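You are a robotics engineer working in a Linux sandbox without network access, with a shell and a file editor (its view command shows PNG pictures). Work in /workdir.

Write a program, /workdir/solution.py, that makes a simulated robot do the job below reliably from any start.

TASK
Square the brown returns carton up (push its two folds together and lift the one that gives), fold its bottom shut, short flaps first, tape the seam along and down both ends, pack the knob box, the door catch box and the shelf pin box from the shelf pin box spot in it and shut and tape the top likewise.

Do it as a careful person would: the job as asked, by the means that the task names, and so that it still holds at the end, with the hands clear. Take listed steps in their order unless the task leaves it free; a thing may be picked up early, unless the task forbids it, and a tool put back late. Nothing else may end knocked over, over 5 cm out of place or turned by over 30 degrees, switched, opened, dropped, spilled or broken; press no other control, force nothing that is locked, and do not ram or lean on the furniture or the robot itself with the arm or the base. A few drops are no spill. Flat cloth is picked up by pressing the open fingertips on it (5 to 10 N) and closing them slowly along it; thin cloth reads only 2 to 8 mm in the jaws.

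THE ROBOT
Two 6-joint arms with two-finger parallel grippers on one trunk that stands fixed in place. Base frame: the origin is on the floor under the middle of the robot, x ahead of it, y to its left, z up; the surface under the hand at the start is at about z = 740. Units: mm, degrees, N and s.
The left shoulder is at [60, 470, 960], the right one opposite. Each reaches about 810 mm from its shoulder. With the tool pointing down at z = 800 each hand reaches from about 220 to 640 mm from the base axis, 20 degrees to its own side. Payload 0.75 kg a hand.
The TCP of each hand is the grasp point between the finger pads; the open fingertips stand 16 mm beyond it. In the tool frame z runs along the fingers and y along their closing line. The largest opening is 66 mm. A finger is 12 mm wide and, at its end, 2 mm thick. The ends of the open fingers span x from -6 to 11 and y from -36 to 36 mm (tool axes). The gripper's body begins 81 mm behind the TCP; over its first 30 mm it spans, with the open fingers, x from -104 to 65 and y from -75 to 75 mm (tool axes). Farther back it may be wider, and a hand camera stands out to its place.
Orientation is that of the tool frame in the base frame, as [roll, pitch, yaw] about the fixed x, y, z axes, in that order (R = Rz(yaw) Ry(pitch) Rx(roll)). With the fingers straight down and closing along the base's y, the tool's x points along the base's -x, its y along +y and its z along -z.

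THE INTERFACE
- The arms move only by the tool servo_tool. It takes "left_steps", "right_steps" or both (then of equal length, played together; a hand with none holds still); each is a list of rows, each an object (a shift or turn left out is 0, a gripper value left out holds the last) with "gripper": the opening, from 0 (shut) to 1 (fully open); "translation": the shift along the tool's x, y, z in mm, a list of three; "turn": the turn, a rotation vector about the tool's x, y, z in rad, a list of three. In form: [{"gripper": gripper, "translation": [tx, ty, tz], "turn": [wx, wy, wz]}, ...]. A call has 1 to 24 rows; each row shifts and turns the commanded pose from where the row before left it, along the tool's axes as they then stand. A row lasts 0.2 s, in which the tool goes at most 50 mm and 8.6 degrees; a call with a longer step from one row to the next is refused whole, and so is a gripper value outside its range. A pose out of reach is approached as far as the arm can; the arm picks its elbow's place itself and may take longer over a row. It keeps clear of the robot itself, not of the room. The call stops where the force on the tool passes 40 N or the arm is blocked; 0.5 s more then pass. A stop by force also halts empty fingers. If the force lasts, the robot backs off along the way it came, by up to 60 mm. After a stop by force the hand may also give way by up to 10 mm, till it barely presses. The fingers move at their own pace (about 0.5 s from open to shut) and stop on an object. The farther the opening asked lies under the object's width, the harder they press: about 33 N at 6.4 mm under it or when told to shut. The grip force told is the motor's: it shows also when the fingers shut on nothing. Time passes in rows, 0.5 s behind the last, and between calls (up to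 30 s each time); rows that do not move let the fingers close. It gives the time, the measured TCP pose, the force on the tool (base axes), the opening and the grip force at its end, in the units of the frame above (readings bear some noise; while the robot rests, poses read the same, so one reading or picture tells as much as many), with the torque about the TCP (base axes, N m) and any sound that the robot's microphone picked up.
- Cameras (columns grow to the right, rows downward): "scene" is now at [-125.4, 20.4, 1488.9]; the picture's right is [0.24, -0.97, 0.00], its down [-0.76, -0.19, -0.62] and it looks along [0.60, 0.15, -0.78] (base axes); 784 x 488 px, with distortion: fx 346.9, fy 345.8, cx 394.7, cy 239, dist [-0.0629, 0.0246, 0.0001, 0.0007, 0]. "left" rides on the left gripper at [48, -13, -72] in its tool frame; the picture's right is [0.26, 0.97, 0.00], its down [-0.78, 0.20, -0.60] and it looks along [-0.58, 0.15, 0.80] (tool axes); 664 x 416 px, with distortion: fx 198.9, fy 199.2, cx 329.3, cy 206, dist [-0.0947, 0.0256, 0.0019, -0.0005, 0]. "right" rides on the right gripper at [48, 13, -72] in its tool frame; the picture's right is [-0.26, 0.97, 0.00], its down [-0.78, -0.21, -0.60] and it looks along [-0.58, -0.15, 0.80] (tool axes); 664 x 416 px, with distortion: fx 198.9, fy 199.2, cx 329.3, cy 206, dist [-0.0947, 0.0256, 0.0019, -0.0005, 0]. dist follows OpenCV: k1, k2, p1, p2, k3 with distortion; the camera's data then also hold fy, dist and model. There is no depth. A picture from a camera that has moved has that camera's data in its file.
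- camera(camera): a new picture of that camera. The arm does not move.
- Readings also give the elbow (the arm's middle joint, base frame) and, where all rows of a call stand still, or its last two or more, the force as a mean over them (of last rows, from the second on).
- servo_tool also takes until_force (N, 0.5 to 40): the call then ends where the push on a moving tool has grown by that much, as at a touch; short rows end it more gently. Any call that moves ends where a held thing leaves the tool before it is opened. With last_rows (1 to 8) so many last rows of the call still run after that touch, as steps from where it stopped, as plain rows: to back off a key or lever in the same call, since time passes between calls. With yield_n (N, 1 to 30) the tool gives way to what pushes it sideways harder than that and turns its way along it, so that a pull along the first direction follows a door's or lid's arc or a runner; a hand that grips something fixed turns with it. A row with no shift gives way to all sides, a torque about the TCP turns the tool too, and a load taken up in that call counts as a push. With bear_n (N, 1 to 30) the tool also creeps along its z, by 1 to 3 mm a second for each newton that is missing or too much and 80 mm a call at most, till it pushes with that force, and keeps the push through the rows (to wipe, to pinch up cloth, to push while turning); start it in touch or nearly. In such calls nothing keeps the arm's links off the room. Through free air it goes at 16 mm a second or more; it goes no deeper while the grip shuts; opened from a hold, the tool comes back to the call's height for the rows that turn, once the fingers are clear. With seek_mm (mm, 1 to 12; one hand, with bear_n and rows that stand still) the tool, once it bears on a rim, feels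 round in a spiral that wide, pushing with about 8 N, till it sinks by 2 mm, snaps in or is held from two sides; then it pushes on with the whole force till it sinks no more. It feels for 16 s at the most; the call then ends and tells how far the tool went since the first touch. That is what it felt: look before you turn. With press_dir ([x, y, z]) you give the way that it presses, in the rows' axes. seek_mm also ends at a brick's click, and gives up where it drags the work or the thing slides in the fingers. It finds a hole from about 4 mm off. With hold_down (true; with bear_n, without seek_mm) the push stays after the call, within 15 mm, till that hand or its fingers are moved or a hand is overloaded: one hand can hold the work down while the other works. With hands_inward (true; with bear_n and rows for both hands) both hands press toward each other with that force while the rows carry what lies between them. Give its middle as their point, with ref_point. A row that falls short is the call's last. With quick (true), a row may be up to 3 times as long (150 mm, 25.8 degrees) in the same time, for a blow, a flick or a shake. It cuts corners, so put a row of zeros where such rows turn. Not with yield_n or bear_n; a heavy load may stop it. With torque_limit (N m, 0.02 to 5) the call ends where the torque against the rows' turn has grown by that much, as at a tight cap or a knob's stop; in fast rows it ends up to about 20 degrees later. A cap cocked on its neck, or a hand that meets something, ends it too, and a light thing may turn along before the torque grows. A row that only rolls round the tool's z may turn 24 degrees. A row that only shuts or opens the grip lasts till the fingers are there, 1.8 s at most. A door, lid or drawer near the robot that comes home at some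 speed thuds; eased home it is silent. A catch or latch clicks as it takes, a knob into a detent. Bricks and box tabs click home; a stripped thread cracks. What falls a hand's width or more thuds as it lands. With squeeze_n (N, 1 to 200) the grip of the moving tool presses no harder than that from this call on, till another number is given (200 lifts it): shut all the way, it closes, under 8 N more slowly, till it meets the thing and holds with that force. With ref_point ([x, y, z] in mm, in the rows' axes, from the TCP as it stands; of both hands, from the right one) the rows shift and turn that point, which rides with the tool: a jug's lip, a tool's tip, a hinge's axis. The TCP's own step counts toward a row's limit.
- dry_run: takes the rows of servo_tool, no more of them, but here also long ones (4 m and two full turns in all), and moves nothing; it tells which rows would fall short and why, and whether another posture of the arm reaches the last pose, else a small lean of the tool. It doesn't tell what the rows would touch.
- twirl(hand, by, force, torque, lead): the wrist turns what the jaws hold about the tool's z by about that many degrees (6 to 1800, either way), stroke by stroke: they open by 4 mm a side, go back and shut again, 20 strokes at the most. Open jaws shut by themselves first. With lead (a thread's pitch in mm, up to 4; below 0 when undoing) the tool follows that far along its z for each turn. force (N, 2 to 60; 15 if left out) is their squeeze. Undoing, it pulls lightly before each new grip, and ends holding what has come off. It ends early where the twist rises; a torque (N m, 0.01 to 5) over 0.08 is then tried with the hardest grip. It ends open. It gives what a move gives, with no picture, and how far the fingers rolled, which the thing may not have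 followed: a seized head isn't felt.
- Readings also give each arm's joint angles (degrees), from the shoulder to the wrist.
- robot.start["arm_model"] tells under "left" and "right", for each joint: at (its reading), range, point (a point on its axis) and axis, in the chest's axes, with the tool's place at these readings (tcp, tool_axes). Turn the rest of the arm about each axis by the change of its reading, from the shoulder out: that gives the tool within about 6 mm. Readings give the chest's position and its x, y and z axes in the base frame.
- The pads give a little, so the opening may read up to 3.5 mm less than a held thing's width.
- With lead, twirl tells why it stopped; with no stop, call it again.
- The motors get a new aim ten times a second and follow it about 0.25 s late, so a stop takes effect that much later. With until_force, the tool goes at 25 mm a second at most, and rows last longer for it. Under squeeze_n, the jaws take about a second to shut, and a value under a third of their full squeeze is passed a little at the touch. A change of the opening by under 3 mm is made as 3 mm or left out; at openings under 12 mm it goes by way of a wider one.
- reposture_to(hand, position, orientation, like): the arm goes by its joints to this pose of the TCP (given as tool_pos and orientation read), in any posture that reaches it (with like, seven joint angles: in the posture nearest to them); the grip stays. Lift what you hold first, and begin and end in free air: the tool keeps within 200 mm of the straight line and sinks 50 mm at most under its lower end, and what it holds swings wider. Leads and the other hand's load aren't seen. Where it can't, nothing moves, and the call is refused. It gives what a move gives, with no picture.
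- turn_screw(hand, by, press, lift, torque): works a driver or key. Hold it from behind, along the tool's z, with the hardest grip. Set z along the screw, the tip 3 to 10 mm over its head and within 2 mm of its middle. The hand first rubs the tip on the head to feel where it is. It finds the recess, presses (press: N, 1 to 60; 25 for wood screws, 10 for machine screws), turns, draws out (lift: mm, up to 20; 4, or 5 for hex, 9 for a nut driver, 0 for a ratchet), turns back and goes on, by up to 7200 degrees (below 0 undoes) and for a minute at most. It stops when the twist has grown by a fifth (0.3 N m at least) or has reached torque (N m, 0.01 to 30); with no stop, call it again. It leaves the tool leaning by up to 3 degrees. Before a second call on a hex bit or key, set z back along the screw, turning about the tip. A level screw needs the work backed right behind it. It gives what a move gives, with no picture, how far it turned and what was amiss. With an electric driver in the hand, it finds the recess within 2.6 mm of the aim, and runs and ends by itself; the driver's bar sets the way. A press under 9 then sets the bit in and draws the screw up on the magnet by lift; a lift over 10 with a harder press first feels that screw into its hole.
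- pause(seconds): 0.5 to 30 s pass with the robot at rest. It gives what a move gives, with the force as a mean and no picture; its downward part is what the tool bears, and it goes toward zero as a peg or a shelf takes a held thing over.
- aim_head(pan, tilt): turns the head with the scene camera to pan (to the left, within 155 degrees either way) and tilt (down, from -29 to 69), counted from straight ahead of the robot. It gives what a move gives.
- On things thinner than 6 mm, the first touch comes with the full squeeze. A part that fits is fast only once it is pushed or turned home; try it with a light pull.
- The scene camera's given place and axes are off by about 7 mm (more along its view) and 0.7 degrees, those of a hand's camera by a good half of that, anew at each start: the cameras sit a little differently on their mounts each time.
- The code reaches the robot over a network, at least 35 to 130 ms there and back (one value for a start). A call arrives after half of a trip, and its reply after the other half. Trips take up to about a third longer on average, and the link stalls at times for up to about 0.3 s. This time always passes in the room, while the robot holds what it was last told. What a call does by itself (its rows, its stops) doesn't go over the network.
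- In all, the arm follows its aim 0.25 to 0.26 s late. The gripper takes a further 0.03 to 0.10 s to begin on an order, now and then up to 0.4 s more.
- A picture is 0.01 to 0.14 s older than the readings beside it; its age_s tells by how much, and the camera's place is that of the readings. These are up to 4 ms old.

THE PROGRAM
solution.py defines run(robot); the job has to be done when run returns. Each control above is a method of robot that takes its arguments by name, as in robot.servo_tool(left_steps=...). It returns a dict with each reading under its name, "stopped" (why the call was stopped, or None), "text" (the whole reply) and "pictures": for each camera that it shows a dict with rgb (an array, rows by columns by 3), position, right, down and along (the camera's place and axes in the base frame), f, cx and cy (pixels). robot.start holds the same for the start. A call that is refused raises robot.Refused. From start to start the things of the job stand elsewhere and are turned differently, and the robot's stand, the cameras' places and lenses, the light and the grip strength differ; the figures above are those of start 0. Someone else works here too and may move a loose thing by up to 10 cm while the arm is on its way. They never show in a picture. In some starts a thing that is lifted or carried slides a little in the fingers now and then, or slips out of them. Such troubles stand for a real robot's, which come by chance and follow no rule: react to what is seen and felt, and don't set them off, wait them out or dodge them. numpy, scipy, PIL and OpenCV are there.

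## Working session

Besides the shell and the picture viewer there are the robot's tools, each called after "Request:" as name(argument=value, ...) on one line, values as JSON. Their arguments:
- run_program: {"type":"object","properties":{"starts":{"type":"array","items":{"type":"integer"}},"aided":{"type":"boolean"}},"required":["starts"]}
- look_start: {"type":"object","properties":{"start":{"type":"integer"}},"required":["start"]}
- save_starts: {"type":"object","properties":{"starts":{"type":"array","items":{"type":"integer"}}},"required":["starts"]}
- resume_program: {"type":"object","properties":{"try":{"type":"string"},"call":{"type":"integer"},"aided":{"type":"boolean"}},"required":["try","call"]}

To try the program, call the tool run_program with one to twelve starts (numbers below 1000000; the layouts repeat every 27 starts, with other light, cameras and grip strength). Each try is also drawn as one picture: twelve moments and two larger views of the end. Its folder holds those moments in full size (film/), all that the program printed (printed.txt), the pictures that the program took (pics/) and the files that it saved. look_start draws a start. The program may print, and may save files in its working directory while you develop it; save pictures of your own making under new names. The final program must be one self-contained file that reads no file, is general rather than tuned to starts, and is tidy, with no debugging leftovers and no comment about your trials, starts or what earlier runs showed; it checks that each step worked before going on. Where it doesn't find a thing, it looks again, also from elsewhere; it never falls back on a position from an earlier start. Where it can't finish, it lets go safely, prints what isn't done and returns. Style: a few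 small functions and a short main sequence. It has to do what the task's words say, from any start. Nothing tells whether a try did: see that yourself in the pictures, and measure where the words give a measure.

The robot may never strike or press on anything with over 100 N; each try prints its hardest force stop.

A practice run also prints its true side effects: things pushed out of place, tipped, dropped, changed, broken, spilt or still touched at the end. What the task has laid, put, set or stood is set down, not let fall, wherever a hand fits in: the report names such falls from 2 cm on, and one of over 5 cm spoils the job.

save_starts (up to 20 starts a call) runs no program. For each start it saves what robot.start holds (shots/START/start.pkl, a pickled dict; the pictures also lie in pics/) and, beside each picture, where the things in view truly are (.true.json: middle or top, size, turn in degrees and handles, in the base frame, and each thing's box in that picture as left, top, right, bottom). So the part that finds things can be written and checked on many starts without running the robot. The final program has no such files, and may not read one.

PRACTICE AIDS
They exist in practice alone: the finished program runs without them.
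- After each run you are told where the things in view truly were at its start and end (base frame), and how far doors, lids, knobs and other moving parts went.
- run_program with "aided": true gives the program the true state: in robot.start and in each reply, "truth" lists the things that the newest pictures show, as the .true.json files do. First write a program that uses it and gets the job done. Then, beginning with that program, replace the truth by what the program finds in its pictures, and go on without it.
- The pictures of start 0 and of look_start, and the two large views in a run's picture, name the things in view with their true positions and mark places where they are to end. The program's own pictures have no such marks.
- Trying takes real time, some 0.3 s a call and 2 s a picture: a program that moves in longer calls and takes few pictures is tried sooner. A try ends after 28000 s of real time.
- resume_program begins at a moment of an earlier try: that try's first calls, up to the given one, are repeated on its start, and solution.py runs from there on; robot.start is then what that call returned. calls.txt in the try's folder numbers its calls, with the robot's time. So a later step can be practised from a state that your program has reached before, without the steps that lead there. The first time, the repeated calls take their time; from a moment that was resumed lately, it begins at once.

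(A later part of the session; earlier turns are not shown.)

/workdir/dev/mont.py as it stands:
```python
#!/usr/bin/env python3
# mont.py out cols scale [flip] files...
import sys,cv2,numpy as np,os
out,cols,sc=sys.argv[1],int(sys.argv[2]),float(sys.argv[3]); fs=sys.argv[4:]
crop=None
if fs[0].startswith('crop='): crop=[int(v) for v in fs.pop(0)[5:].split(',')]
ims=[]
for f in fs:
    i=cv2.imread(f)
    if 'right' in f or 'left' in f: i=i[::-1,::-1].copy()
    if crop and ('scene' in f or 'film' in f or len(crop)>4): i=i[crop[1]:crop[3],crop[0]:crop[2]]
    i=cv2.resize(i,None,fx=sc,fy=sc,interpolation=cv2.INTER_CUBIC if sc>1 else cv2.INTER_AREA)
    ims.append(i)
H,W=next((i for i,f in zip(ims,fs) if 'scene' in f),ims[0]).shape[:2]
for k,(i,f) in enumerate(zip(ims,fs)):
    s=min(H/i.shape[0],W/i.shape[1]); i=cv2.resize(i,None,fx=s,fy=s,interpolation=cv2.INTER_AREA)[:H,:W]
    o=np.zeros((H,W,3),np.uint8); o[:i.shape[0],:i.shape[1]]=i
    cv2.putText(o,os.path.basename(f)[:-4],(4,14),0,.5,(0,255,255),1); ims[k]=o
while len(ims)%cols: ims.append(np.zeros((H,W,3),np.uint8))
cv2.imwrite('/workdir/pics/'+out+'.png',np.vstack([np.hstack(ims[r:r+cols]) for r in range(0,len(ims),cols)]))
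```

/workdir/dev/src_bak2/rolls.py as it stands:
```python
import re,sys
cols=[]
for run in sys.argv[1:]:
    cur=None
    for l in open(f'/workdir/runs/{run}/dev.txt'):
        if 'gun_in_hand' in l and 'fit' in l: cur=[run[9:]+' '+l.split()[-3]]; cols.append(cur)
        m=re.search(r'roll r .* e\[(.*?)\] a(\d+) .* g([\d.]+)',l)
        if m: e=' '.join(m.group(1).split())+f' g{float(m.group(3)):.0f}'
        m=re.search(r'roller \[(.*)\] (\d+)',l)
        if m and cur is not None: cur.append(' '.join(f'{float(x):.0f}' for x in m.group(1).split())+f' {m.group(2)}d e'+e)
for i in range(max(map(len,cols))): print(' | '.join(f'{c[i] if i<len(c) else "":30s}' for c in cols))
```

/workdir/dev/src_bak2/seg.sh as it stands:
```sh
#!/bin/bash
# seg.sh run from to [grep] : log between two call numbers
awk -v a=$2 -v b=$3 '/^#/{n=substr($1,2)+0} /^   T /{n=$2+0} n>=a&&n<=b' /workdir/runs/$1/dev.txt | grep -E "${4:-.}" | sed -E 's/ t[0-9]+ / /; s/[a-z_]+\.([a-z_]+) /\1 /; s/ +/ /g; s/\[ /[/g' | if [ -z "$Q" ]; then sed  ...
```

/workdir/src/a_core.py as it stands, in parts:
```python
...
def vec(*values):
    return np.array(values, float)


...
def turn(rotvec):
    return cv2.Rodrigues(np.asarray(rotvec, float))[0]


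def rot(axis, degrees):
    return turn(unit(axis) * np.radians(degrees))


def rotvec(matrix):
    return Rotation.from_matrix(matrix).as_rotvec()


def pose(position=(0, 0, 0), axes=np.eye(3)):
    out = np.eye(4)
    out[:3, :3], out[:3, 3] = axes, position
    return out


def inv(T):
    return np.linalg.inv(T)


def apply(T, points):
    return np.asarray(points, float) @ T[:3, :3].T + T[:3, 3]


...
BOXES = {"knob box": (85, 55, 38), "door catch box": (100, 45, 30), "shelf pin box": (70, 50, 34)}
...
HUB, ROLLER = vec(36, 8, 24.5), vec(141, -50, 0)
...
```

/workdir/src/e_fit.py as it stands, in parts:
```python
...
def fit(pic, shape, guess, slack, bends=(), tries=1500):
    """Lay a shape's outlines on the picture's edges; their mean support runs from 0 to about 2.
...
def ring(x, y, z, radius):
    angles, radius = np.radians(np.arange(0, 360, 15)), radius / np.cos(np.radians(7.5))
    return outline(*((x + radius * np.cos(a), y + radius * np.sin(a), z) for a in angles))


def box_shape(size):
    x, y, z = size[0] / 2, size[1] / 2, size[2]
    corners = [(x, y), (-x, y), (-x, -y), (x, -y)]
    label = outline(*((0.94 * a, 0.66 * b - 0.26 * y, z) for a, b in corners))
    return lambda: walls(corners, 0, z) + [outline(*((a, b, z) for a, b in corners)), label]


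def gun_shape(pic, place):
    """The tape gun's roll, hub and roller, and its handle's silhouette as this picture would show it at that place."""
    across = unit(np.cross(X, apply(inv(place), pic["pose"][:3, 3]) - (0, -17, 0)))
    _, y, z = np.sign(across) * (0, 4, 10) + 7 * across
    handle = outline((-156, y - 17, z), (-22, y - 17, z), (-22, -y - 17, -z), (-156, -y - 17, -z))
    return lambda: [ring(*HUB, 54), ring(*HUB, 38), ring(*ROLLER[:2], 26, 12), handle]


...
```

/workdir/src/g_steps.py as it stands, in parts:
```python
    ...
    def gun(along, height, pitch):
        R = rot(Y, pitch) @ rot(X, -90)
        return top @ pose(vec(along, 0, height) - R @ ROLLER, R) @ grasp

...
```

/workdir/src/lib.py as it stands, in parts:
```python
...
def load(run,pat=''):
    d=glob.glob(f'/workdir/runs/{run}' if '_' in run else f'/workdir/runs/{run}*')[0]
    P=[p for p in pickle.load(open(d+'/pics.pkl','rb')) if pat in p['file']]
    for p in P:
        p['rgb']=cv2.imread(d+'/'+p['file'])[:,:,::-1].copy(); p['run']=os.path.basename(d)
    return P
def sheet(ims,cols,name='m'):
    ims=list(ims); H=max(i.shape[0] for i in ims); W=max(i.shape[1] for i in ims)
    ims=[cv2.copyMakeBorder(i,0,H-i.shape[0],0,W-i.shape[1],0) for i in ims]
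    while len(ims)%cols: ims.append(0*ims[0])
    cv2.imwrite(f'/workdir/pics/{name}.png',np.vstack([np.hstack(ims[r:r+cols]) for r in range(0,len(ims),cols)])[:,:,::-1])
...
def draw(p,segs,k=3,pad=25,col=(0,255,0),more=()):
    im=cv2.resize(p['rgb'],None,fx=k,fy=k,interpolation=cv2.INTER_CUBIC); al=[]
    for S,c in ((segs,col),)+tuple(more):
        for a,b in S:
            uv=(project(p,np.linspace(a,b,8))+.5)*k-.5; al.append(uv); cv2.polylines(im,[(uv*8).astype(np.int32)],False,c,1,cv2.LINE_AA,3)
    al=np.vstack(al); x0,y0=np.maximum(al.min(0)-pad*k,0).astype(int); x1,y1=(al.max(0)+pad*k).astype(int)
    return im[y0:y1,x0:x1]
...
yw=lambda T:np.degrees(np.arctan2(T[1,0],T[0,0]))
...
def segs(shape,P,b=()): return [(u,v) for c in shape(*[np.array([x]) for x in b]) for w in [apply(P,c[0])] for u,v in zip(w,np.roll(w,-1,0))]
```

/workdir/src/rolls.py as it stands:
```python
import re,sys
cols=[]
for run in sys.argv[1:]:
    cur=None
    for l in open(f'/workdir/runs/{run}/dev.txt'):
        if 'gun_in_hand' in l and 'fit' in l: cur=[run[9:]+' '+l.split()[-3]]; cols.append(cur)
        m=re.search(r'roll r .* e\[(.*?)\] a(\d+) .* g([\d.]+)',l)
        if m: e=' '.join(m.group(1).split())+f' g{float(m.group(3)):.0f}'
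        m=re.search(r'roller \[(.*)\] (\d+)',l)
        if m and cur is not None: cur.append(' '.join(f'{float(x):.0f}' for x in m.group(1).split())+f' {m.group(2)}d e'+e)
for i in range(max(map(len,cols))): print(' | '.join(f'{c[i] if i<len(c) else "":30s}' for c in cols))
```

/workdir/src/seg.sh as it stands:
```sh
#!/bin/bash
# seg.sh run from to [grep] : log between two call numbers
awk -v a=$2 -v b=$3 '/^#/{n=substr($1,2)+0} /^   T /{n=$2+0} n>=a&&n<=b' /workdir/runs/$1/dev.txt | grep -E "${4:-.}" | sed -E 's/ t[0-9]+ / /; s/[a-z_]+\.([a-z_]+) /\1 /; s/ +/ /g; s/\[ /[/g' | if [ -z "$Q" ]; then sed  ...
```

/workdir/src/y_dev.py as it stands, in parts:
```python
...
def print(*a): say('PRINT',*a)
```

View /workdir/pics/m.png

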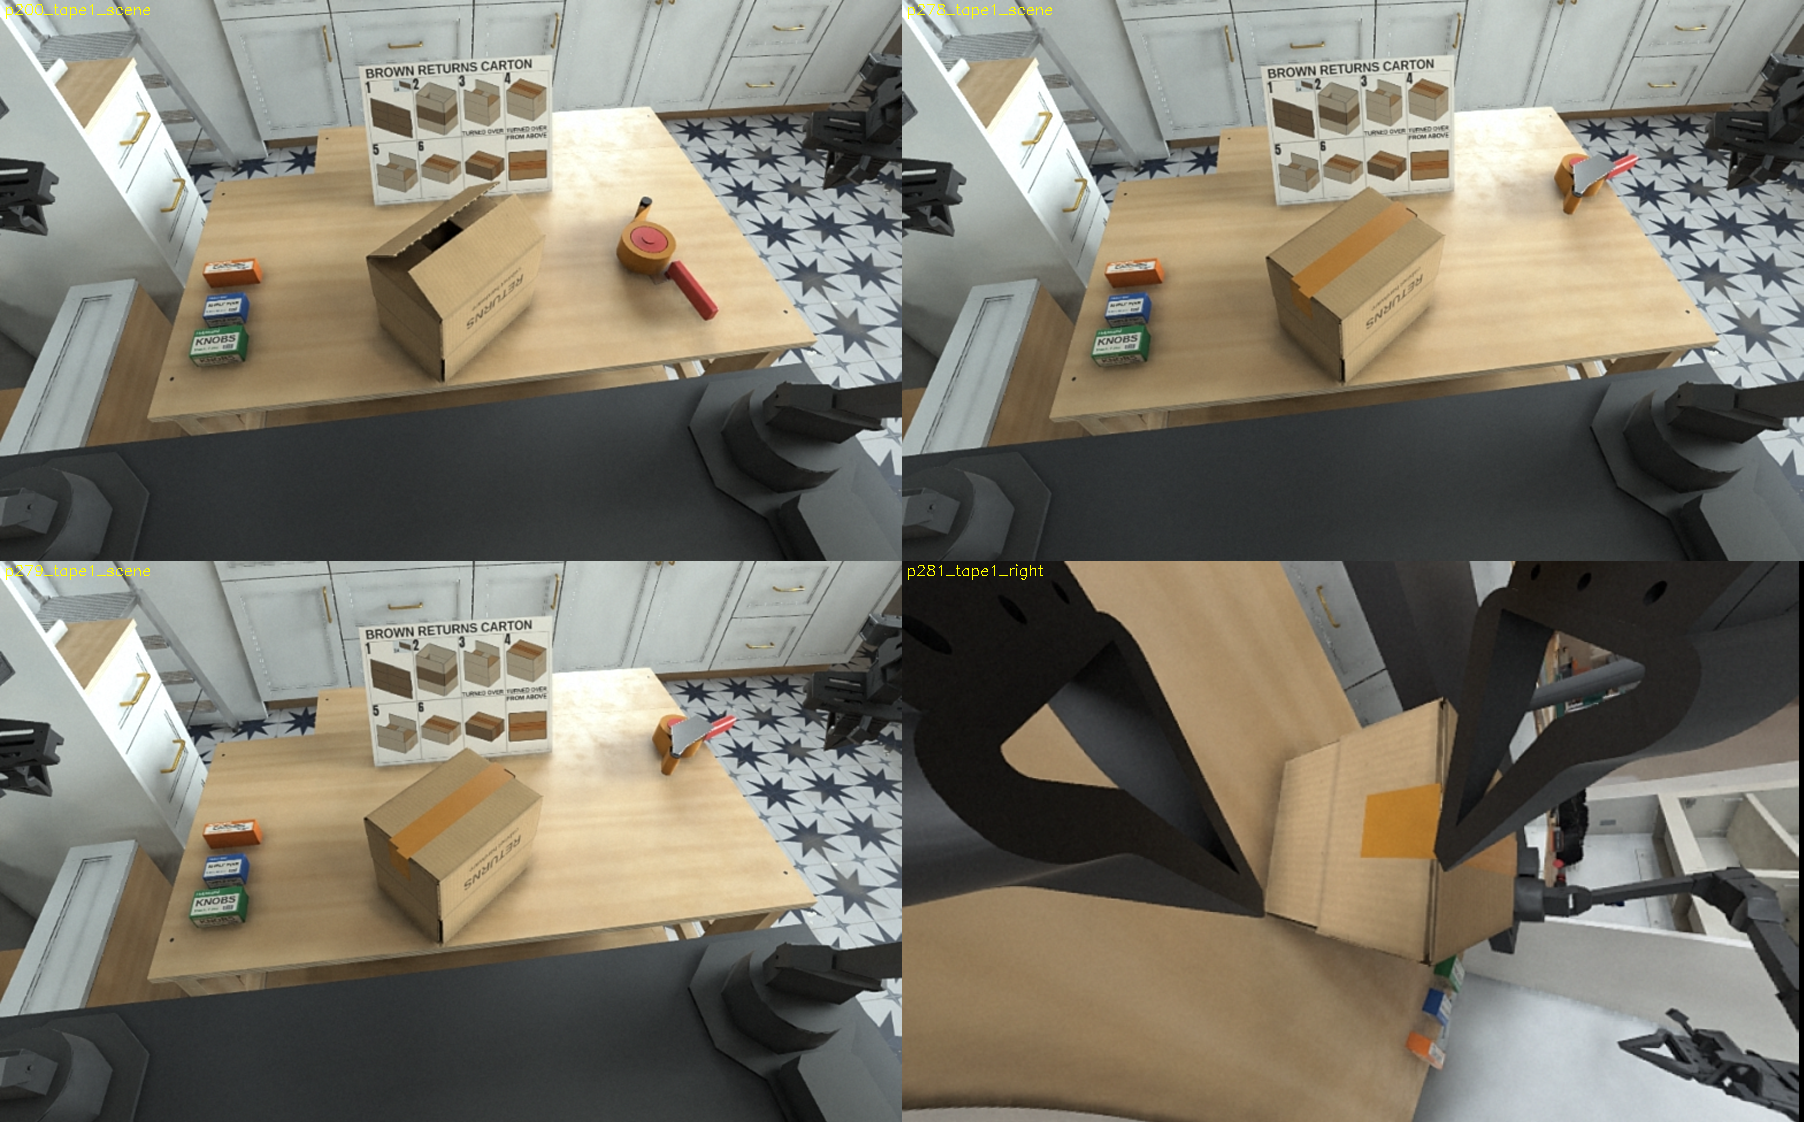

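```bash
cd /workdir/runs/055_start4; python3 /workdir/dev/mont.py m 2 1.15 crop=0,0,784,488 $(ls p*tape1_scene.png | sed -n 2p) p278* p279* p281*; grep -E ' T .*red' dev.txt | sed -n '1p;$p' | cut -c1-150; cd /workdir/src; ./seg.sh 055_start4 46 62 | cut -c1-130
```

```text
   T 3 red[470,-500,769]10/0 kno[319,132,759]3/0 doo[468,162,755]-86/0 she[570,170,757]-81/0
   T 266 red[263,115,1127]-55/89
#46 rest l p[369 469 1076] e[-2 -1 3] a0 F[1 -1 -5] g61.5 L3.2
 T 47 car[460,-55,742]-90/0 kno[376,353,759]-90/0
 fit find_box [376 356 740] -89.5 [] d35/90 s245 q1.46
 fit find_box [457 162 740] 93.8 [] d39/94 s111 q1.02
 fit find_box [572 172 740] -79.8 [] d28/80 s163 q1.51
#50 hover l p[457 162 851] e[0 -1 1] a0 F[-9 7 1] g66.0 L8.6
#51 pick_box l p[458 161 819] e[1 -2 1] a0 F[2 -2 3] g66.0 L8.7
 fit confirm [455 162 740] 94.4 [] d2/1 s435 q1.04
 fit confirm [469 164 740] 94.5 [] d12/1 s500 q1.13
#53 pick_box l p[467 162 786] e[11 -2 18] a3 F[1 4 17] g66.0 L8.8
#54 stay l p[452 163 764] e[-3 -1 -4] a0 F[1 0 4] g29.2 L8.8
#55 nudge l p[453 163 810] e[-2 -1 -6] a1 F[1 0 -7] g29.2 L8.7
#56 set_box l p[544 357 814] e[-1 0 -1] a0 F[-12 2 0] g29.2 L8.9
#57 set_box l p[544 357 782] e[-1 1 -1] a0 F[4 -1 2] g29.2 L8.9
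#58 set_box l p[544 357 767] e[-1 1 -1] a0 F[2 0 4] g29.2 L9.0
#59 stay l p[543 357 765] e[-2 1 -3] a0 F[0 0 3] g36.4 L9.0
#60 nudge l p[542 364 798] e[-3 1 -5] a1 F[0 0 -6] g36.4 L8.9
#61 rest l p[370 471 1074] e[-1 1 2] a1 F[8 0 4] g36.4 L3.3
 T 62 doo[546,356,762]-90/90
 fit find_box [376 356 740] -89.5 [] d35/89 s243 q1.45
 fit find_box [554 362 740] 90.8 [] d30/91 s174 q1.26
 fit find_box [572 172 740] -79.8 [] d28/80 s159 q1.49
```

View /workdir/pics/m.png

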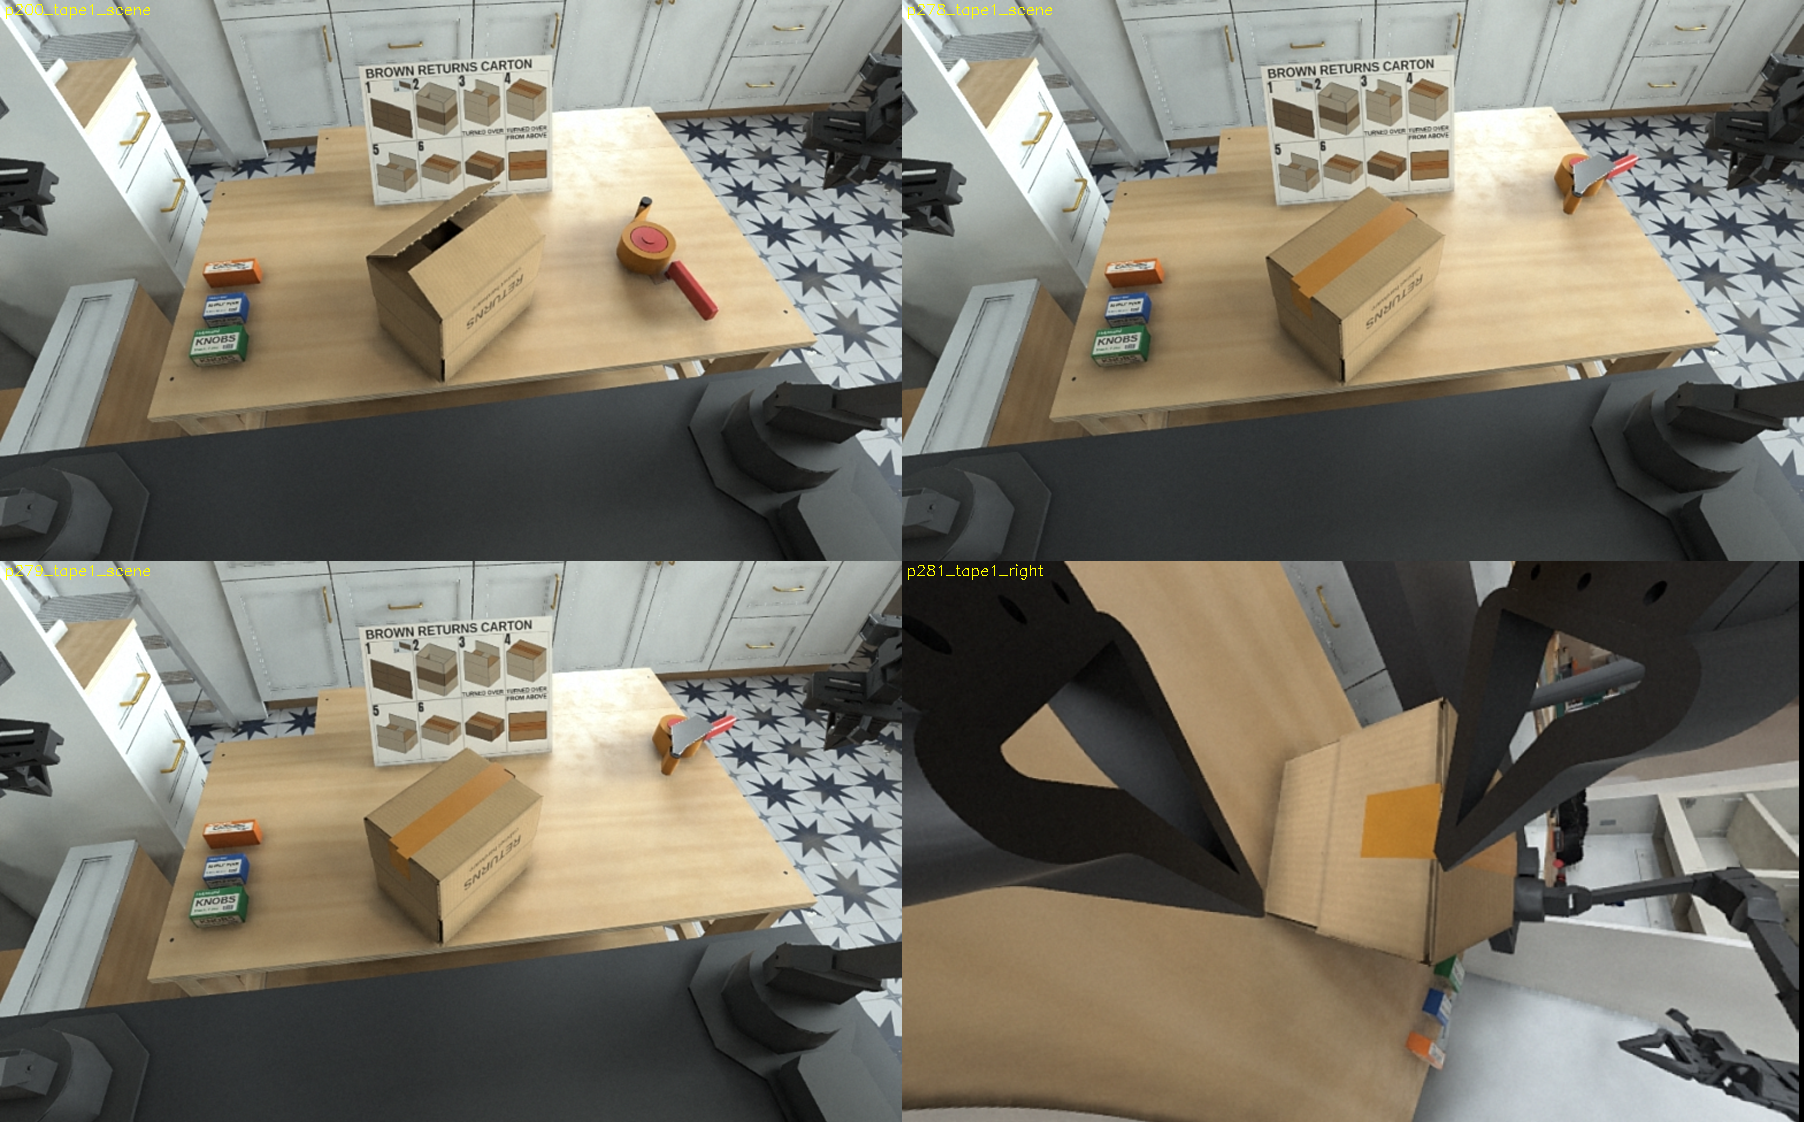

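```bash
cd /workdir/runs; ls 055_start4 | grep -v '^p[0-9]\|^ck_'; tail -5 055_start4/printed.txt; grep -l -i "side effect" -r . --include=*.txt --include=*.json | head; grep -h "held thing left" */dev.txt | wc -l; for f in $(grep -l "held thing left" */dev.txt); do echo $f $(grep -B1 -E '!!.*held thing left' $f | sed -E 's/ +/ /g; s/the held thing.*one//; s/ q\[.*//' | tr '\n' ' '); done; grep -E 'fit.*gun_in_hand' 055_start4/dev.txt | awk 'NR%4==0' | cut -c1-100; grep -E '^#(53|54|55) |TROU' 055_start4/dev.txt | head -3 | cut -c1-80; grep -E '^#.*(take_gun|put_gun)' 055_start4/dev.txt | cut -c1-70
```

```text
calls.txt
dev.txt
film
film.png
log.pkl
pics
pics.pkl
printed.txt
solution.py
15
050_start2/dev.txt #468 t1220 pack.set_box l p[460 336 971] e[61 331 1] a2 F[1 0 0] g22.7 !! 468 stopped in row 7 (left hand): {'heard': 'thud'}
054_start7/dev.txt #334 t783 pick_box.nudge l p[545 354 817] e[1 -2 1] a1 F[1 1 -1] g22.5 !! 334 stopped in row 4 (left hand): {}
055_start1/dev.txt #308 t755 pick_box.nudge l p[540 355 822] e[-3 -3 -2] a1 F[0 0 0] g32.2 !! 308 stopped in row 4 (left hand): {}
055_start15/dev.txt #348 t833 pack.nudge l p[459 286 819] e[0 0 -1] a1 F[-2 2 0] g25.5 !! 348 stopped in row 4 (left hand): {}
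055_start4/dev.txt #273 t575 tape_seam.put_gun r p[575 -535 1143] e[17 -33 9] a85 F[1 0 2] g0.0 !! 273 stopped in row 6 (right hand): {'heard': 'thud'}
   fit tape_seam.gun_in_hand [ 582 -297 1064] 126.9 [] d1/0 s1725 q1.86
   fit tape_seam.gun_in_hand [ 582 -286 1047] 130.4 [] d0/0 s1851 q1.90
   fit tape_seam.gun_in_hand [ 267   96 1062] -50.7 [] d0/1 s1892 q1.95
#53 t100 clear_table.pick_box l p[467 162 786] e[11 -2 18] a3 F[1 4 17] g66.0 q[
#54 t104 pick_box.stay l p[452 163 764] e[-3 -1 -4] a0 F[1 0 4] g29.2 q[34 40 89
#55 t105 pick_box.nudge l p[453 163 810] e[-2 -1 -6] a1 F[1 0 -7] g29.2 q[34 36 
#206 t470 take_gun.hover r p[434 -526 868] e[4 0 -2] a0 F[-8 2 1] g66.
#208 t473 tape_seam.take_gun r p[430 -524 776] e[0 0 -2] a0 F[2 0 4] g
#209 t475 take_gun.stay r p[429 -524 774] e[-1 0 -4] a0 F[1 0 5] g21.8
#210 t479 tape_seam.take_gun r p[401 -569 796] e[-1 -2 -3] a0 F[-7 6 1
#211 t482 tape_seam.take_gun r p[401 -571 991] e[-1 -4 -7] a2 F[0 1 -9
#213 t488 tape_seam.take_gun r p[567 -558 1147] e[2 1 -6] a2 F[9 -2 -4
#214 t490 take_gun.anchor r p[579 -560 1285] e[2 1 -5] a2 F[9 -2 -2] g
#271 t571 tape_seam.put_gun r p[579 -557 1292] e[2 4 2] a3 F[-9 2 -8] 
#272 t573 put_gun.anchor r p[566 -561 1152] e[1 -2 -1] a1 F[0 -2 -1] g
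#273 t575 tape_seam.put_gun r p[575 -535 1143] e[17 -33 9] a85 F[1 0 2
```

```bash
cd /workdir/src; cat > z1.py <<'E'
from lib import *
ims=[]; s=box_shape(BOXES['door catch box']); A=load('055_start4','_clear')
for n,k in ((48,10),(52,2)):
    p=[p for p in A if p['n']==n][0]
    ims.append(draw(p,segs(s,p['fits'][0][4][0]),k,20,more=((segs(s,p['fits'][-1][4][0]),(255,0,255)),) if k==2 else ()))
    for flip in (0,180):
        f=fit(p,s,p['fits'][0][4][0]@pose(axes=rot(Z,flip)),(22,22,0,0,0,8),tries=4000); print(n,flip,f.place[:2,3],yw(f.place),f[3:])
sheet(ims,2)
E
./py z1.py; python3 rolls.py 055_start15 | tail -10;  grep -E 'fit.*gun_in_hand' ../runs/055_start15/dev.txt | awk 'NR%4==0' | cut -c1-100
```

```text
48 0 [456.76 161.52] 93.8320452745898 (np.float64(110.68373745381427), np.float64(1.0251620127238716))
48 180 [469.5  162.27] -85.18353249812438 (np.float64(131.55918127181127), np.float64(1.1207887936548768))
52 0 [468.51 163.66] 94.4848476198994 (np.float64(499.59421771816596), np.float64(1.1311468664391948))
52 180 [466.91 163.28] -85.48013476873369 (np.float64(743.0978238106061), np.float64(1.3847251123210518))
15 d3/3                        | 15 d1/1                        | 15 d1/1                        | 15 d0/1                        | 15 d4/3                        | 15 d1/2                        | 15 d1/3                        | 15 d0/1                        | 15 d2/4                        | 15 d1/2                        | 15 d0/0                        | 15 d0/1                        | 15 d7/1                        | 15 d1/1                        | 15 d0/1                        | 15 d0/0                        | 15 d13/5                       | 15 d7/4                        | 15 d0/1                        | 15 d0/1                        |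 15 d8/1                        | 15 d1/1                        | 15 d1/1                        | 15 d1/1                        | 15 d3/2                        | 15 d1/1                        | 15 d0/0                        | 15 d0/1                        | 15 d8/8                        | 15 d7/4                        | 15 d1/1                        | 15 d0/1                        | 15 d3/2                        | 15 d1/1                        | 15 d1/1                        | 15 d1/1                       
                               |                                |                                | -172 -0 15 51d e0 0 -3 g22     |                                |                                |                                | -123 2 27 101d e0 1 -5 g22     |                                |                                |                                | 139 -0 -6 164d e0 -1 -13 g22   |                                |                                |                                | -165 1 16 50d e0 -1 -3 g22     |                                |                                |                                | -121 2 25 101d e1 0 -6 g22     |                                |                                |                                | 139 14 -5 164d e0 -3 -12 g22   |                                |                                |                                | -167 -0 18 50d e0 -1 -1 g22    |                                |                                |                                | -119 -0 25 101d e1 1 -6 g22    |                                |                                |                                | 144 1 -5 164d e0 -2 -12 g22   
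                               |                                |                                | -165 -0 -48 30d e1 -2 -2 g22   |                                |                                |                                | -139 9 -9 104d e4 -2 -21 g22   |                                |                                |                                | 132 2 -26 159d e7 -3 -18 g23   |                                |                                |                                | -160 -1 -46 30d e2 -3 -1 g22   |                                |                                |                                | -121 -0 12 101d e1 1 0 g22     |                                |                                |                                | 132 16 -26 158d e7 -5 -17 g23  |                                |                                |                                | -159 -3 -46 30d e1 -2 -2 g22   |                                |                                |                                | -122 1 12 101d e1 1 0 g22      |                                |                                |                                | 132 2 -18 161d e7 -5 -17 g23  
                               |                                |                                | -140 2 -52 30d e-2 6 -6 g22    |                                |                                |                                | -124 3 25 102d e-1 2 -3 g22    |                                |                                |                                | 133 0 -68 148d e11 -4 -23 g23  |                                |                                |                                | -140 1 -52 31d e-1 2 -6 g22    |                                |                                |                                |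 -119 2 22 101d e0 1 -5 g22     |                                |                                |                                | 131 18 -67 148d e11 -8 -23 g23 |                                |                                |                                | -139 2 -48 30d e-1 2 -5 g22    |                                |                                |                                | -118 4 22 101d e-2 2 -4 g22    |                                |                                |                                | 133 5 -64 149d e12 -7 -22 g23 
                               |                                |                                | -139 -1 -15 23d e-2 8 -6 g22   |                                |                                |                                | -104 2 22 100d e-2 1 -1 g22    |                                |                                |                                | 158 0 -64 133d e3 -1 -17 g23   |                                |                                |                                | -139 2 -24 26d e-2 6 -8 g22    |                                |                                |                                | -104 2 23 101d e1 0 -1 g22     |                                |                                |                                | 159 18 -66 133d e4 -3 -18 g23  |                                |                                |                                | -140 -1 -23 26d e-2 6 -6 g22   |                                |                                |                                | -102 2 24 101d e-1 0 1 g22     |                                |                                |                                | 157 4 -62 135d e3 -2 -19 g23  
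                               |                                |                                | -161 -1 -9 27d e1 -2 -6 g22    |                                |                                |                                | -104 0 12 101d e-1 3 -1 g22    |                                |                                |                                | 243 0 -50 113d e-2 2 -17 g23   |                                |                                |                                | -161 -0 -17 30d e2 -2 -7 g22   |                                |                                |                                | -102 2 12 101d e0 1 -1 g22     |                                |                                |                                | 243 22 -51 113d e0 -1 -17 g23  |                                |                                |                                | -158 -2 -13 29d e0 -1 -7 g22   |                                |                                |                                | -101 3 12 101d e0 1 1 g22      |                                |                                |                                | 244 4 -50 114d e-1 0 -18 g23  
                               |                                |                                | -161 -1 29 57d e1 1 -4 g22     |                                |                                |                                | -86 2 12 102d e0 0 -1 g22      |                                |                                |                                | 212 -0 54 119d e-1 3 -15 g23   |                                |                                |                                | -163 -1 23 59d e2 0 -5 g22     |                                |                                |                                |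 -81 3 12 101d e2 0 -1 g22      |                                |                                |                                | 213 18 138 118d e-1 2 -15 g23  |                                |                                |                                | -160 -2 24 59d e0 1 -6 g22     |                                |                                |                                | -84 5 12 103d e2 -1 0 g22      |                                |                                |                                | 217 3 138 119d e-2 5 -16 g23  
                               |                                |                                |                                |                                |                                |                                | 96 2 12 104d e0 0 -3 g22       |                                |                                |                                |                                |                                |                                |                                |                                |                                |                                |                                | 101 5 12 103d e1 0 -2 g22      |                                |                                |                                |                                |                                |                                |                                |                                |                                |                                |                                | 105 7 12 103d e-1 1 -1 g22     |                                |                                |                                |                               
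                               |                                |                                |                                |                                |                                |                                | 116 2 12 109d e-2 1 -3 g22     |                                |                                |                                |                                |                                |                                |                                |                                |                                |                                |                                | 124 9 10 108d e-3 1 -3 g22     |                                |                                |                                |                                |                                |                                |                                |                                |                                |                                |                                | 131 13 -1 107d e-5 3 -15 g22   |                                |                                |                                |                               
                               |                                |                                |                                |                                |                                |                                | 138 5 4 139d e-1 0 -11 g22     |                                |                                |                                |                                |                                |                                |                                |                                |                                |                                |                                |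 136 12 7 140d e0 -2 -10 g22    |                                |                                |                                |                                |                                |                                |                                |                                |                                |                                |                                | 141 10 6 140d e-1 -1 -12 g22   |                                |                                |                                |                               
   fit tape_seam.gun_in_hand [ 584 -302 1065] 124.5 [] d0/1 s1482 q1.63
   fit tape_seam.gun_in_hand [ 580 -294 1049] 125.3 [] d0/1 s1404 q1.57
   fit tape_seam.gun_in_hand [ 272   94 1061] -54.4 [] d0/1 s1550 q1.71
   fit tape_seam.gun_in_hand [ 585 -297 1041] 131.0 [] d0/0 s1345 q1.58
   fit tape_seam.gun_in_hand [ 587 -289  963] 129.9 [] d0/1 s1480 q1.68
   fit tape_seam.gun_in_hand [262  90 978] -47.8 [] d1/1 s1285 q1.58
   fit tape_seam.gun_in_hand [ 586 -289 1039] 124.5 [] d0/1 s1642 q1.77
   fit tape_seam.gun_in_hand [ 583 -284  963] 128.9 [] d0/1 s1455 q1.62
   fit tape_seam.gun_in_hand [261  94 978] -53.6 [] d1/1 s1596 q1.72
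```

View /workdir/pics/m.png

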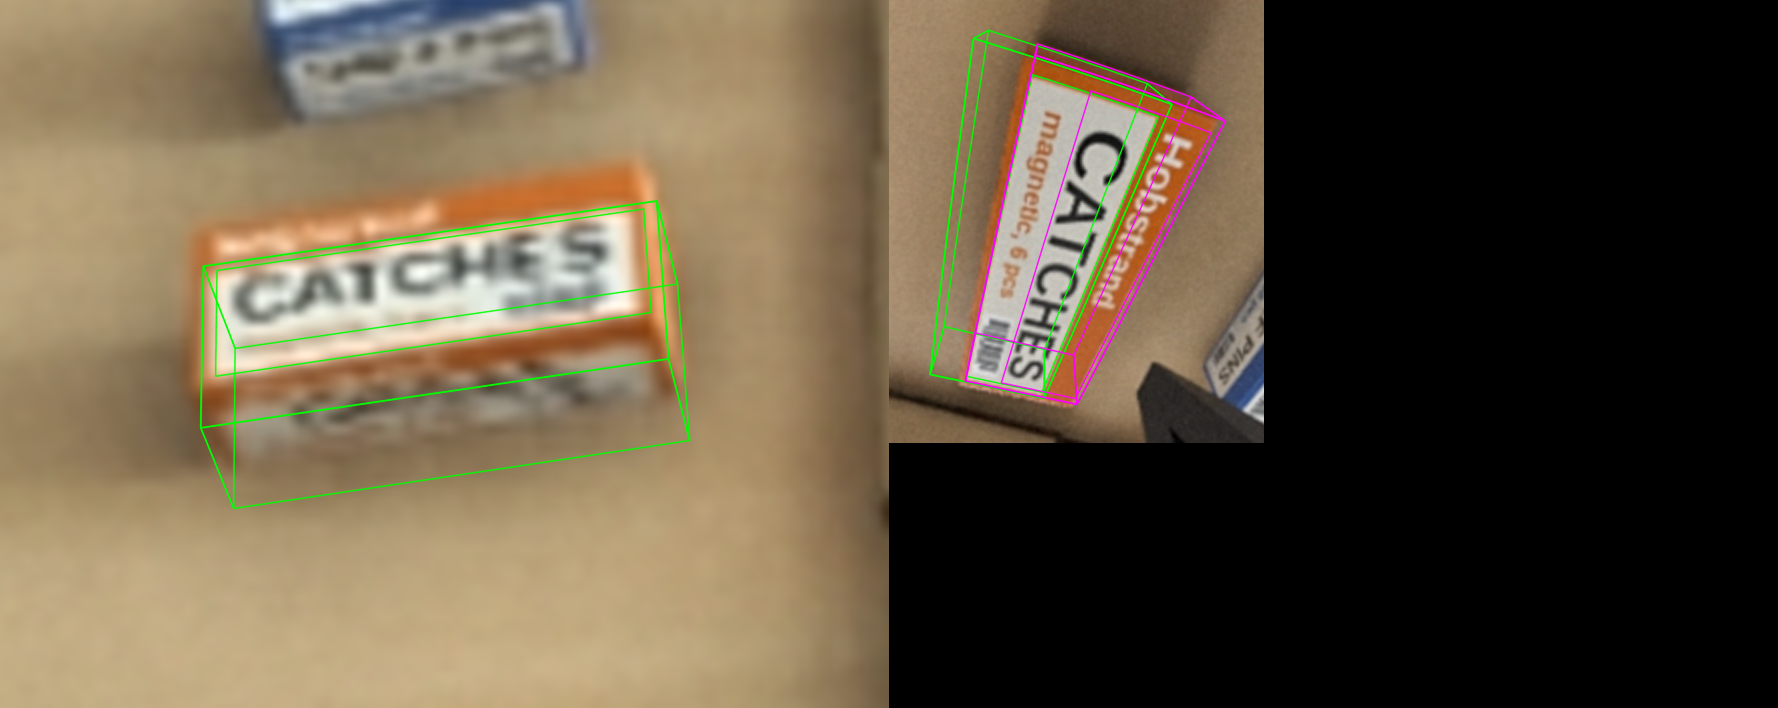

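```bash
cd /workdir/src; cp -r /workdir/src /workdir/dev/src_bak3; cat > rolls.py <<'E'
import re,sys,glob
for run in sorted(sum((glob.glob(f'/workdir/runs/{a}' if '_' in a else f'/workdir/runs/{a}*') for a in sys.argv[1:]),[])):
    for txt in open(run+'/dev.txt').read().split('take_gun.hover')[1:]:
        r=[[round(float(x)) for x in m.split()] for m in re.findall(r'roller \[(.*)\]',txt)]
        if len(r)>17: print(run[14:],'far',r[2:4],'dabs',r[7],r[10],'end',r[12:14],'near',r[15:18])
E
cat > z1.py <<'E'
from lib import *
import re
D=[]
for run in sorted(sum((glob.glob(f'/workdir/runs/{a}*') for a in ('054','055')),[])):
    if not os.path.exists(run+'/pics.pkl'): continue
    P=[p for p in load(os.path.basename(run),'_right') if 'gun_in_hand' in p['why']]
    D+=P
print(len(D)); pickle.dump(D,open('/tmp/gun.pkl','wb'))
def four(p):
    place=p['fits'][0][0]
    f=fit(p,gun_shape(p,place),place,(25,3,15,2,15,1),tries=4000)
    for reach in (5,3,1.5): f=fit(p,gun_shape(p,f.place),f.place,reach*vec(1,1,1,.5,1,.2),tries=3000)
    return '%.0f/%.0f'%((apply(inv(place)@f.place,ROLLER)-ROLLER)[2],f.score)
ims=[]
for p in D:
    if p['run']!='055_start15' or p['step']!='tape2': continue
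    o=[]
    for k in range(4): o.append(four(p)); p['rgb'][0,0,0]+=1
    print(p['file'],*o); T=p['fits'][-1][4][0]; ims.append(draw(p,segs(gun_shape(p,T),T),1,300)[:380,:450])
sheet(ims,3)
E
./py z1.py; python3 rolls.py 055
```

```text
48
p437_tape2_right.png 9/1345 11/1395 10/1361 10/1346
p450_tape2_right.png 7/1480 8/1468 9/1485 7/1448
p474_tape2_right.png 5/1285 14/1350 14/1233 15/1328
p522_tape2_right.png -4/1642 -3/1646 -5/1622 -3/1677
p535_tape2_right.png -7/1455 -5/1401 -6/1339 -6/1381
p559_tape2_right.png 0/1596 2/1585 -1/1534 2/1565
055_start1 far [[-140, 1, -54], [-140, -1, -16]] dabs [-122, -1, 12] [-103, 1, 12] end [[98, -2, 12], [114, 0, 12]] near [[139, -8, -8], [133, -7, -32], [132, -5, -74]]
055_start1 far [[-140, 0, -51], [-140, -2, -30]] dabs [-115, -5, 12] [-99, -2, 12] end [[108, -1, 12], [131, 6, -2]] near [[143, 7, -6], [133, 6, -28], [132, 6, -64]]
055_start15 far [[-140, 2, -52], [-139, -1, -15]] dabs [-139, 9, -9] [-104, 0, 12] end [[96, 2, 12], [116, 2, 12]] near [[139, 0, -6], [132, 2, -26], [133, 0, -68]]
055_start15 far [[-140, 1, -52], [-139, 2, -24]] dabs [-121, 0, 12] [-102, 2, 12] end [[101, 5, 12], [124, 9, 10]] near [[139, 14, -5], [132, 16, -26], [131, 18, -67]]
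055_start15 far [[-139, 2, -48], [-140, -1, -23]] dabs [-122, 1, 12] [-101, 3, 12] end [[105, 7, 12], [131, 13, -1]] near [[144, 1, -5], [132, 2, -18], [133, 5, -64]]
055_start2 far [[-135, 1, -47], [-135, -2, -16]] dabs [-136, 3, -3] [-100, 2, 12] end [[102, 5, 12], [133, 8, 3]] near [[140, 1, -8], [136, -3, -38], [136, -2, -77]]
055_start2 far [[-136, 7, -50], [-136, 3, -18]] dabs [-129, 2, 5] [-103, 1, 12] end [[107, 1, 11], [129, 5, 4]] near [[144, 5, -4], [136, 3, -28], [136, 3, -68]]
055_start3 far [[-138, -6, -48], [-138, -6, -15]] dabs [-119, -2, 12] [-102, -3, 12] end [[101, 1, 12], [129, 3, 2]] near [[140, 3, -8], [133, -1, -29], [133, -2, -71]]
055_start3 far [[-137, 0, -50], [-138, 0, -26]] dabs [-119, 0, 12] [-100, 1, 12] end [[108, 1, 12], [130, 4, 0]] near [[144, -6, -2], [134, -6, -26], [134, -6, -66]]
055_start4 far [[-140, 2, -58], [-141, 1, -30]] dabs [-122, -3, 12] [-104, 0, 12] end [[104, -1, 12], [131, 4, 0]] near [[142, -1, -6], [133, -6, -32], [131, -6, -73]]
055_start6 far [[-138, -1, -50], [-138, -3, -21]] dabs [-122, 0, 12] [-103, 2, 12] end [[100, -1, 12], [115, 0, 12]] near [[140, 3, -4], [132, 0, -32], [134, -2, -74]]
055_start6 far [[-139, 1, -51], [-140, 0, -28]] dabs [-117, -8, 12] [-100, -5, 12] end [[102, -4, 12], [134, 3, -3]] near [[146, -3, -4], [135, -4, -31], [134, -2, -73]]
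055_start6 far [[-140, 1, -52], [-139, -2, -21]] dabs [-122, 0, 12] [-104, 3, 12] end [[100, 2, 12], [111, 2, 12]] near [[141, 2, -5], [133, -2, -33], [134, -2, -74]]
```

View /workdir/pics/m.png

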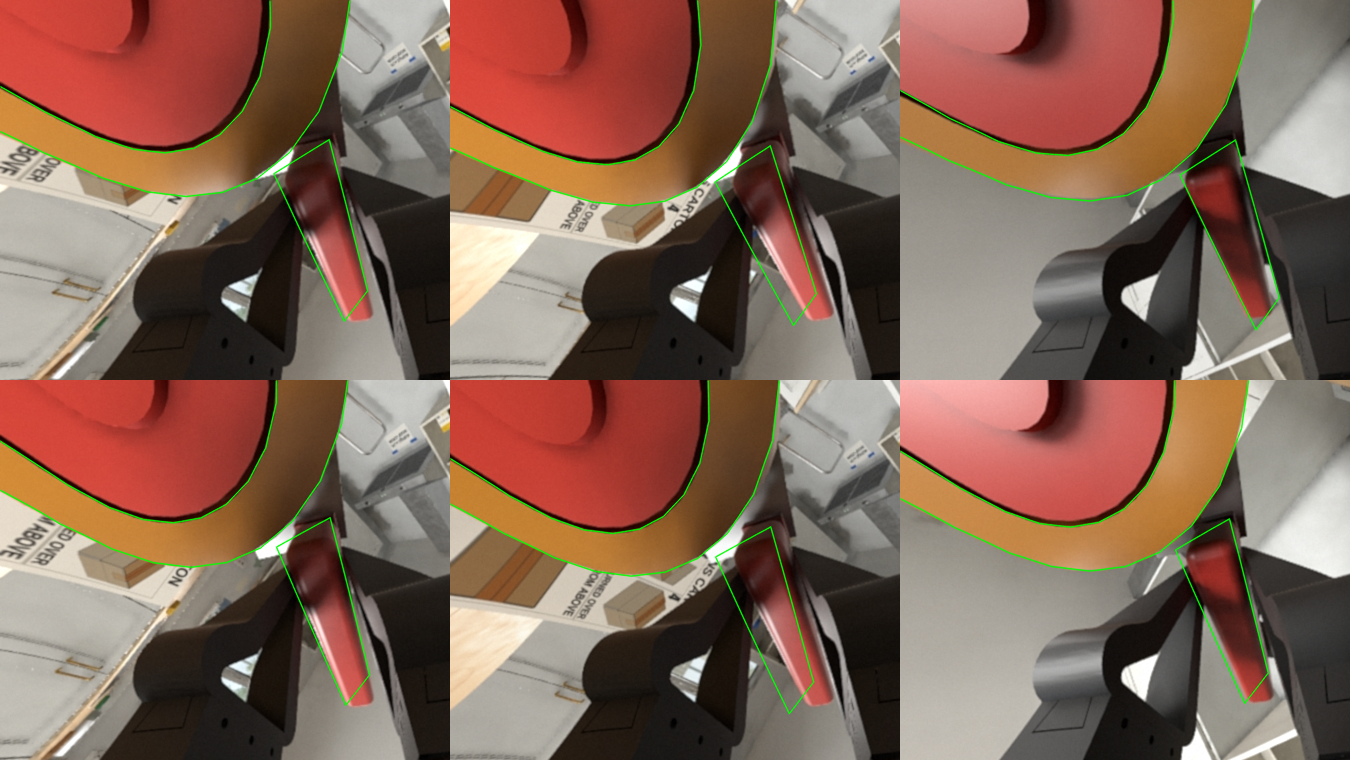

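```bash
cd /workdir/src; cat > z1.py <<'E'
from lib import *
import re
from multiprocessing import Pool
D=pickle.load(open('/tmp/gun.pkl','rb'))
def lat(place,T): return (apply(inv(place)@T,ROLLER)-ROLLER)[2]
def proj(place,T):
    s=inv(place)@T; return (apply(pose(s[:3,3]*(1,0,1),turn(rotvec(s[:3,:3])*Y)),ROLLER)-ROLLER)[2]
for p in D:
    txt=open(f"/workdir/runs/{p['run']}/dev.txt").read().split(f"\n#{p['n']+1} ")[1]
    r=np.array([m.split() for m in re.findall(r'roller \[(.*)\]',txt)[:3]],float)
    p['true']=np.median(r[:,1])+(proj(p['fits'][0][0],p['fits'][-1][4][0]) if p['run'][:3]=='055' else 0)
def rings(): return [ring(*HUB,54),ring(*HUB,38)]
def chain_(p,tries,kind):
    place=p['fits'][0][0]; T=place
    if kind=='half':
        p=dict(p,rgb=cv2.resize(p['rgb'],None,fx=.5,fy=.5,interpolation=cv2.INTER_AREA),f=p['f']/2,fy=p['fy']/2,cx=p['cx']/2-.25,cy=p['cy']/2-.25)
    for slack in ((25,4,15,2,15,0),(5,4,5,2,5,0),(3,3,3,1,3,0),(1.5,1.5,1.5,1,1.5,0)):
        f=fit(p,rings,T,slack,tries=tries); T=f.place
    return proj(place,T),f.score
def job(p): return [[chain_(p,t,k) for t in (2500,3000,3500)] for k in ('full','half')]
R=np.array(Pool(2).map(job,D)); t=np.array([p['true'] for p in D])
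used=np.array([proj(p['fits'][0][0],p['fits'][-1][4][0]) for p in D])
def st(e): return 'mean %.1f sd %.1f worst %s'%(e.mean(),e.std(),np.sort(e)[[0,1,-2,-1]].round())
print('used',st(used-t))
for k in range(2):
    A=R[:,k]; print('single',st(A[:,1,0]-t),'| median',st(np.median(A[:,:,0],1)-t),'| best',st(A[np.arange(len(A)),A[:,:,1].argmax(1),0]-t),'spread %.1f'%np.ptp(A[:,:,0],axis=1).mean())
E
time ./py z1.py
```

```text
used mean 0.4 sd 4.3 worst [-16.  -8.   8.  11.]
single mean -1.3 sd 3.1 worst [-11.  -9.   6.   7.] | median mean -1.3 sd 3.1 worst [-11.  -9.   5.   6.] | best mean -1.3 sd 2.9 worst [-9. -9.  4.  6.] spread 2.1
single mean -1.0 sd 4.9 worst [-14. -12.   7.   7.] | median mean -1.2 sd 4.5 worst [-14. -11.   6.   7.] | best mean -1.0 sd 4.5 worst [-14. -11.   6.   9.] spread 2.7
real	1m46.560s
user	3m28.527s
sys	0m2.126s
```

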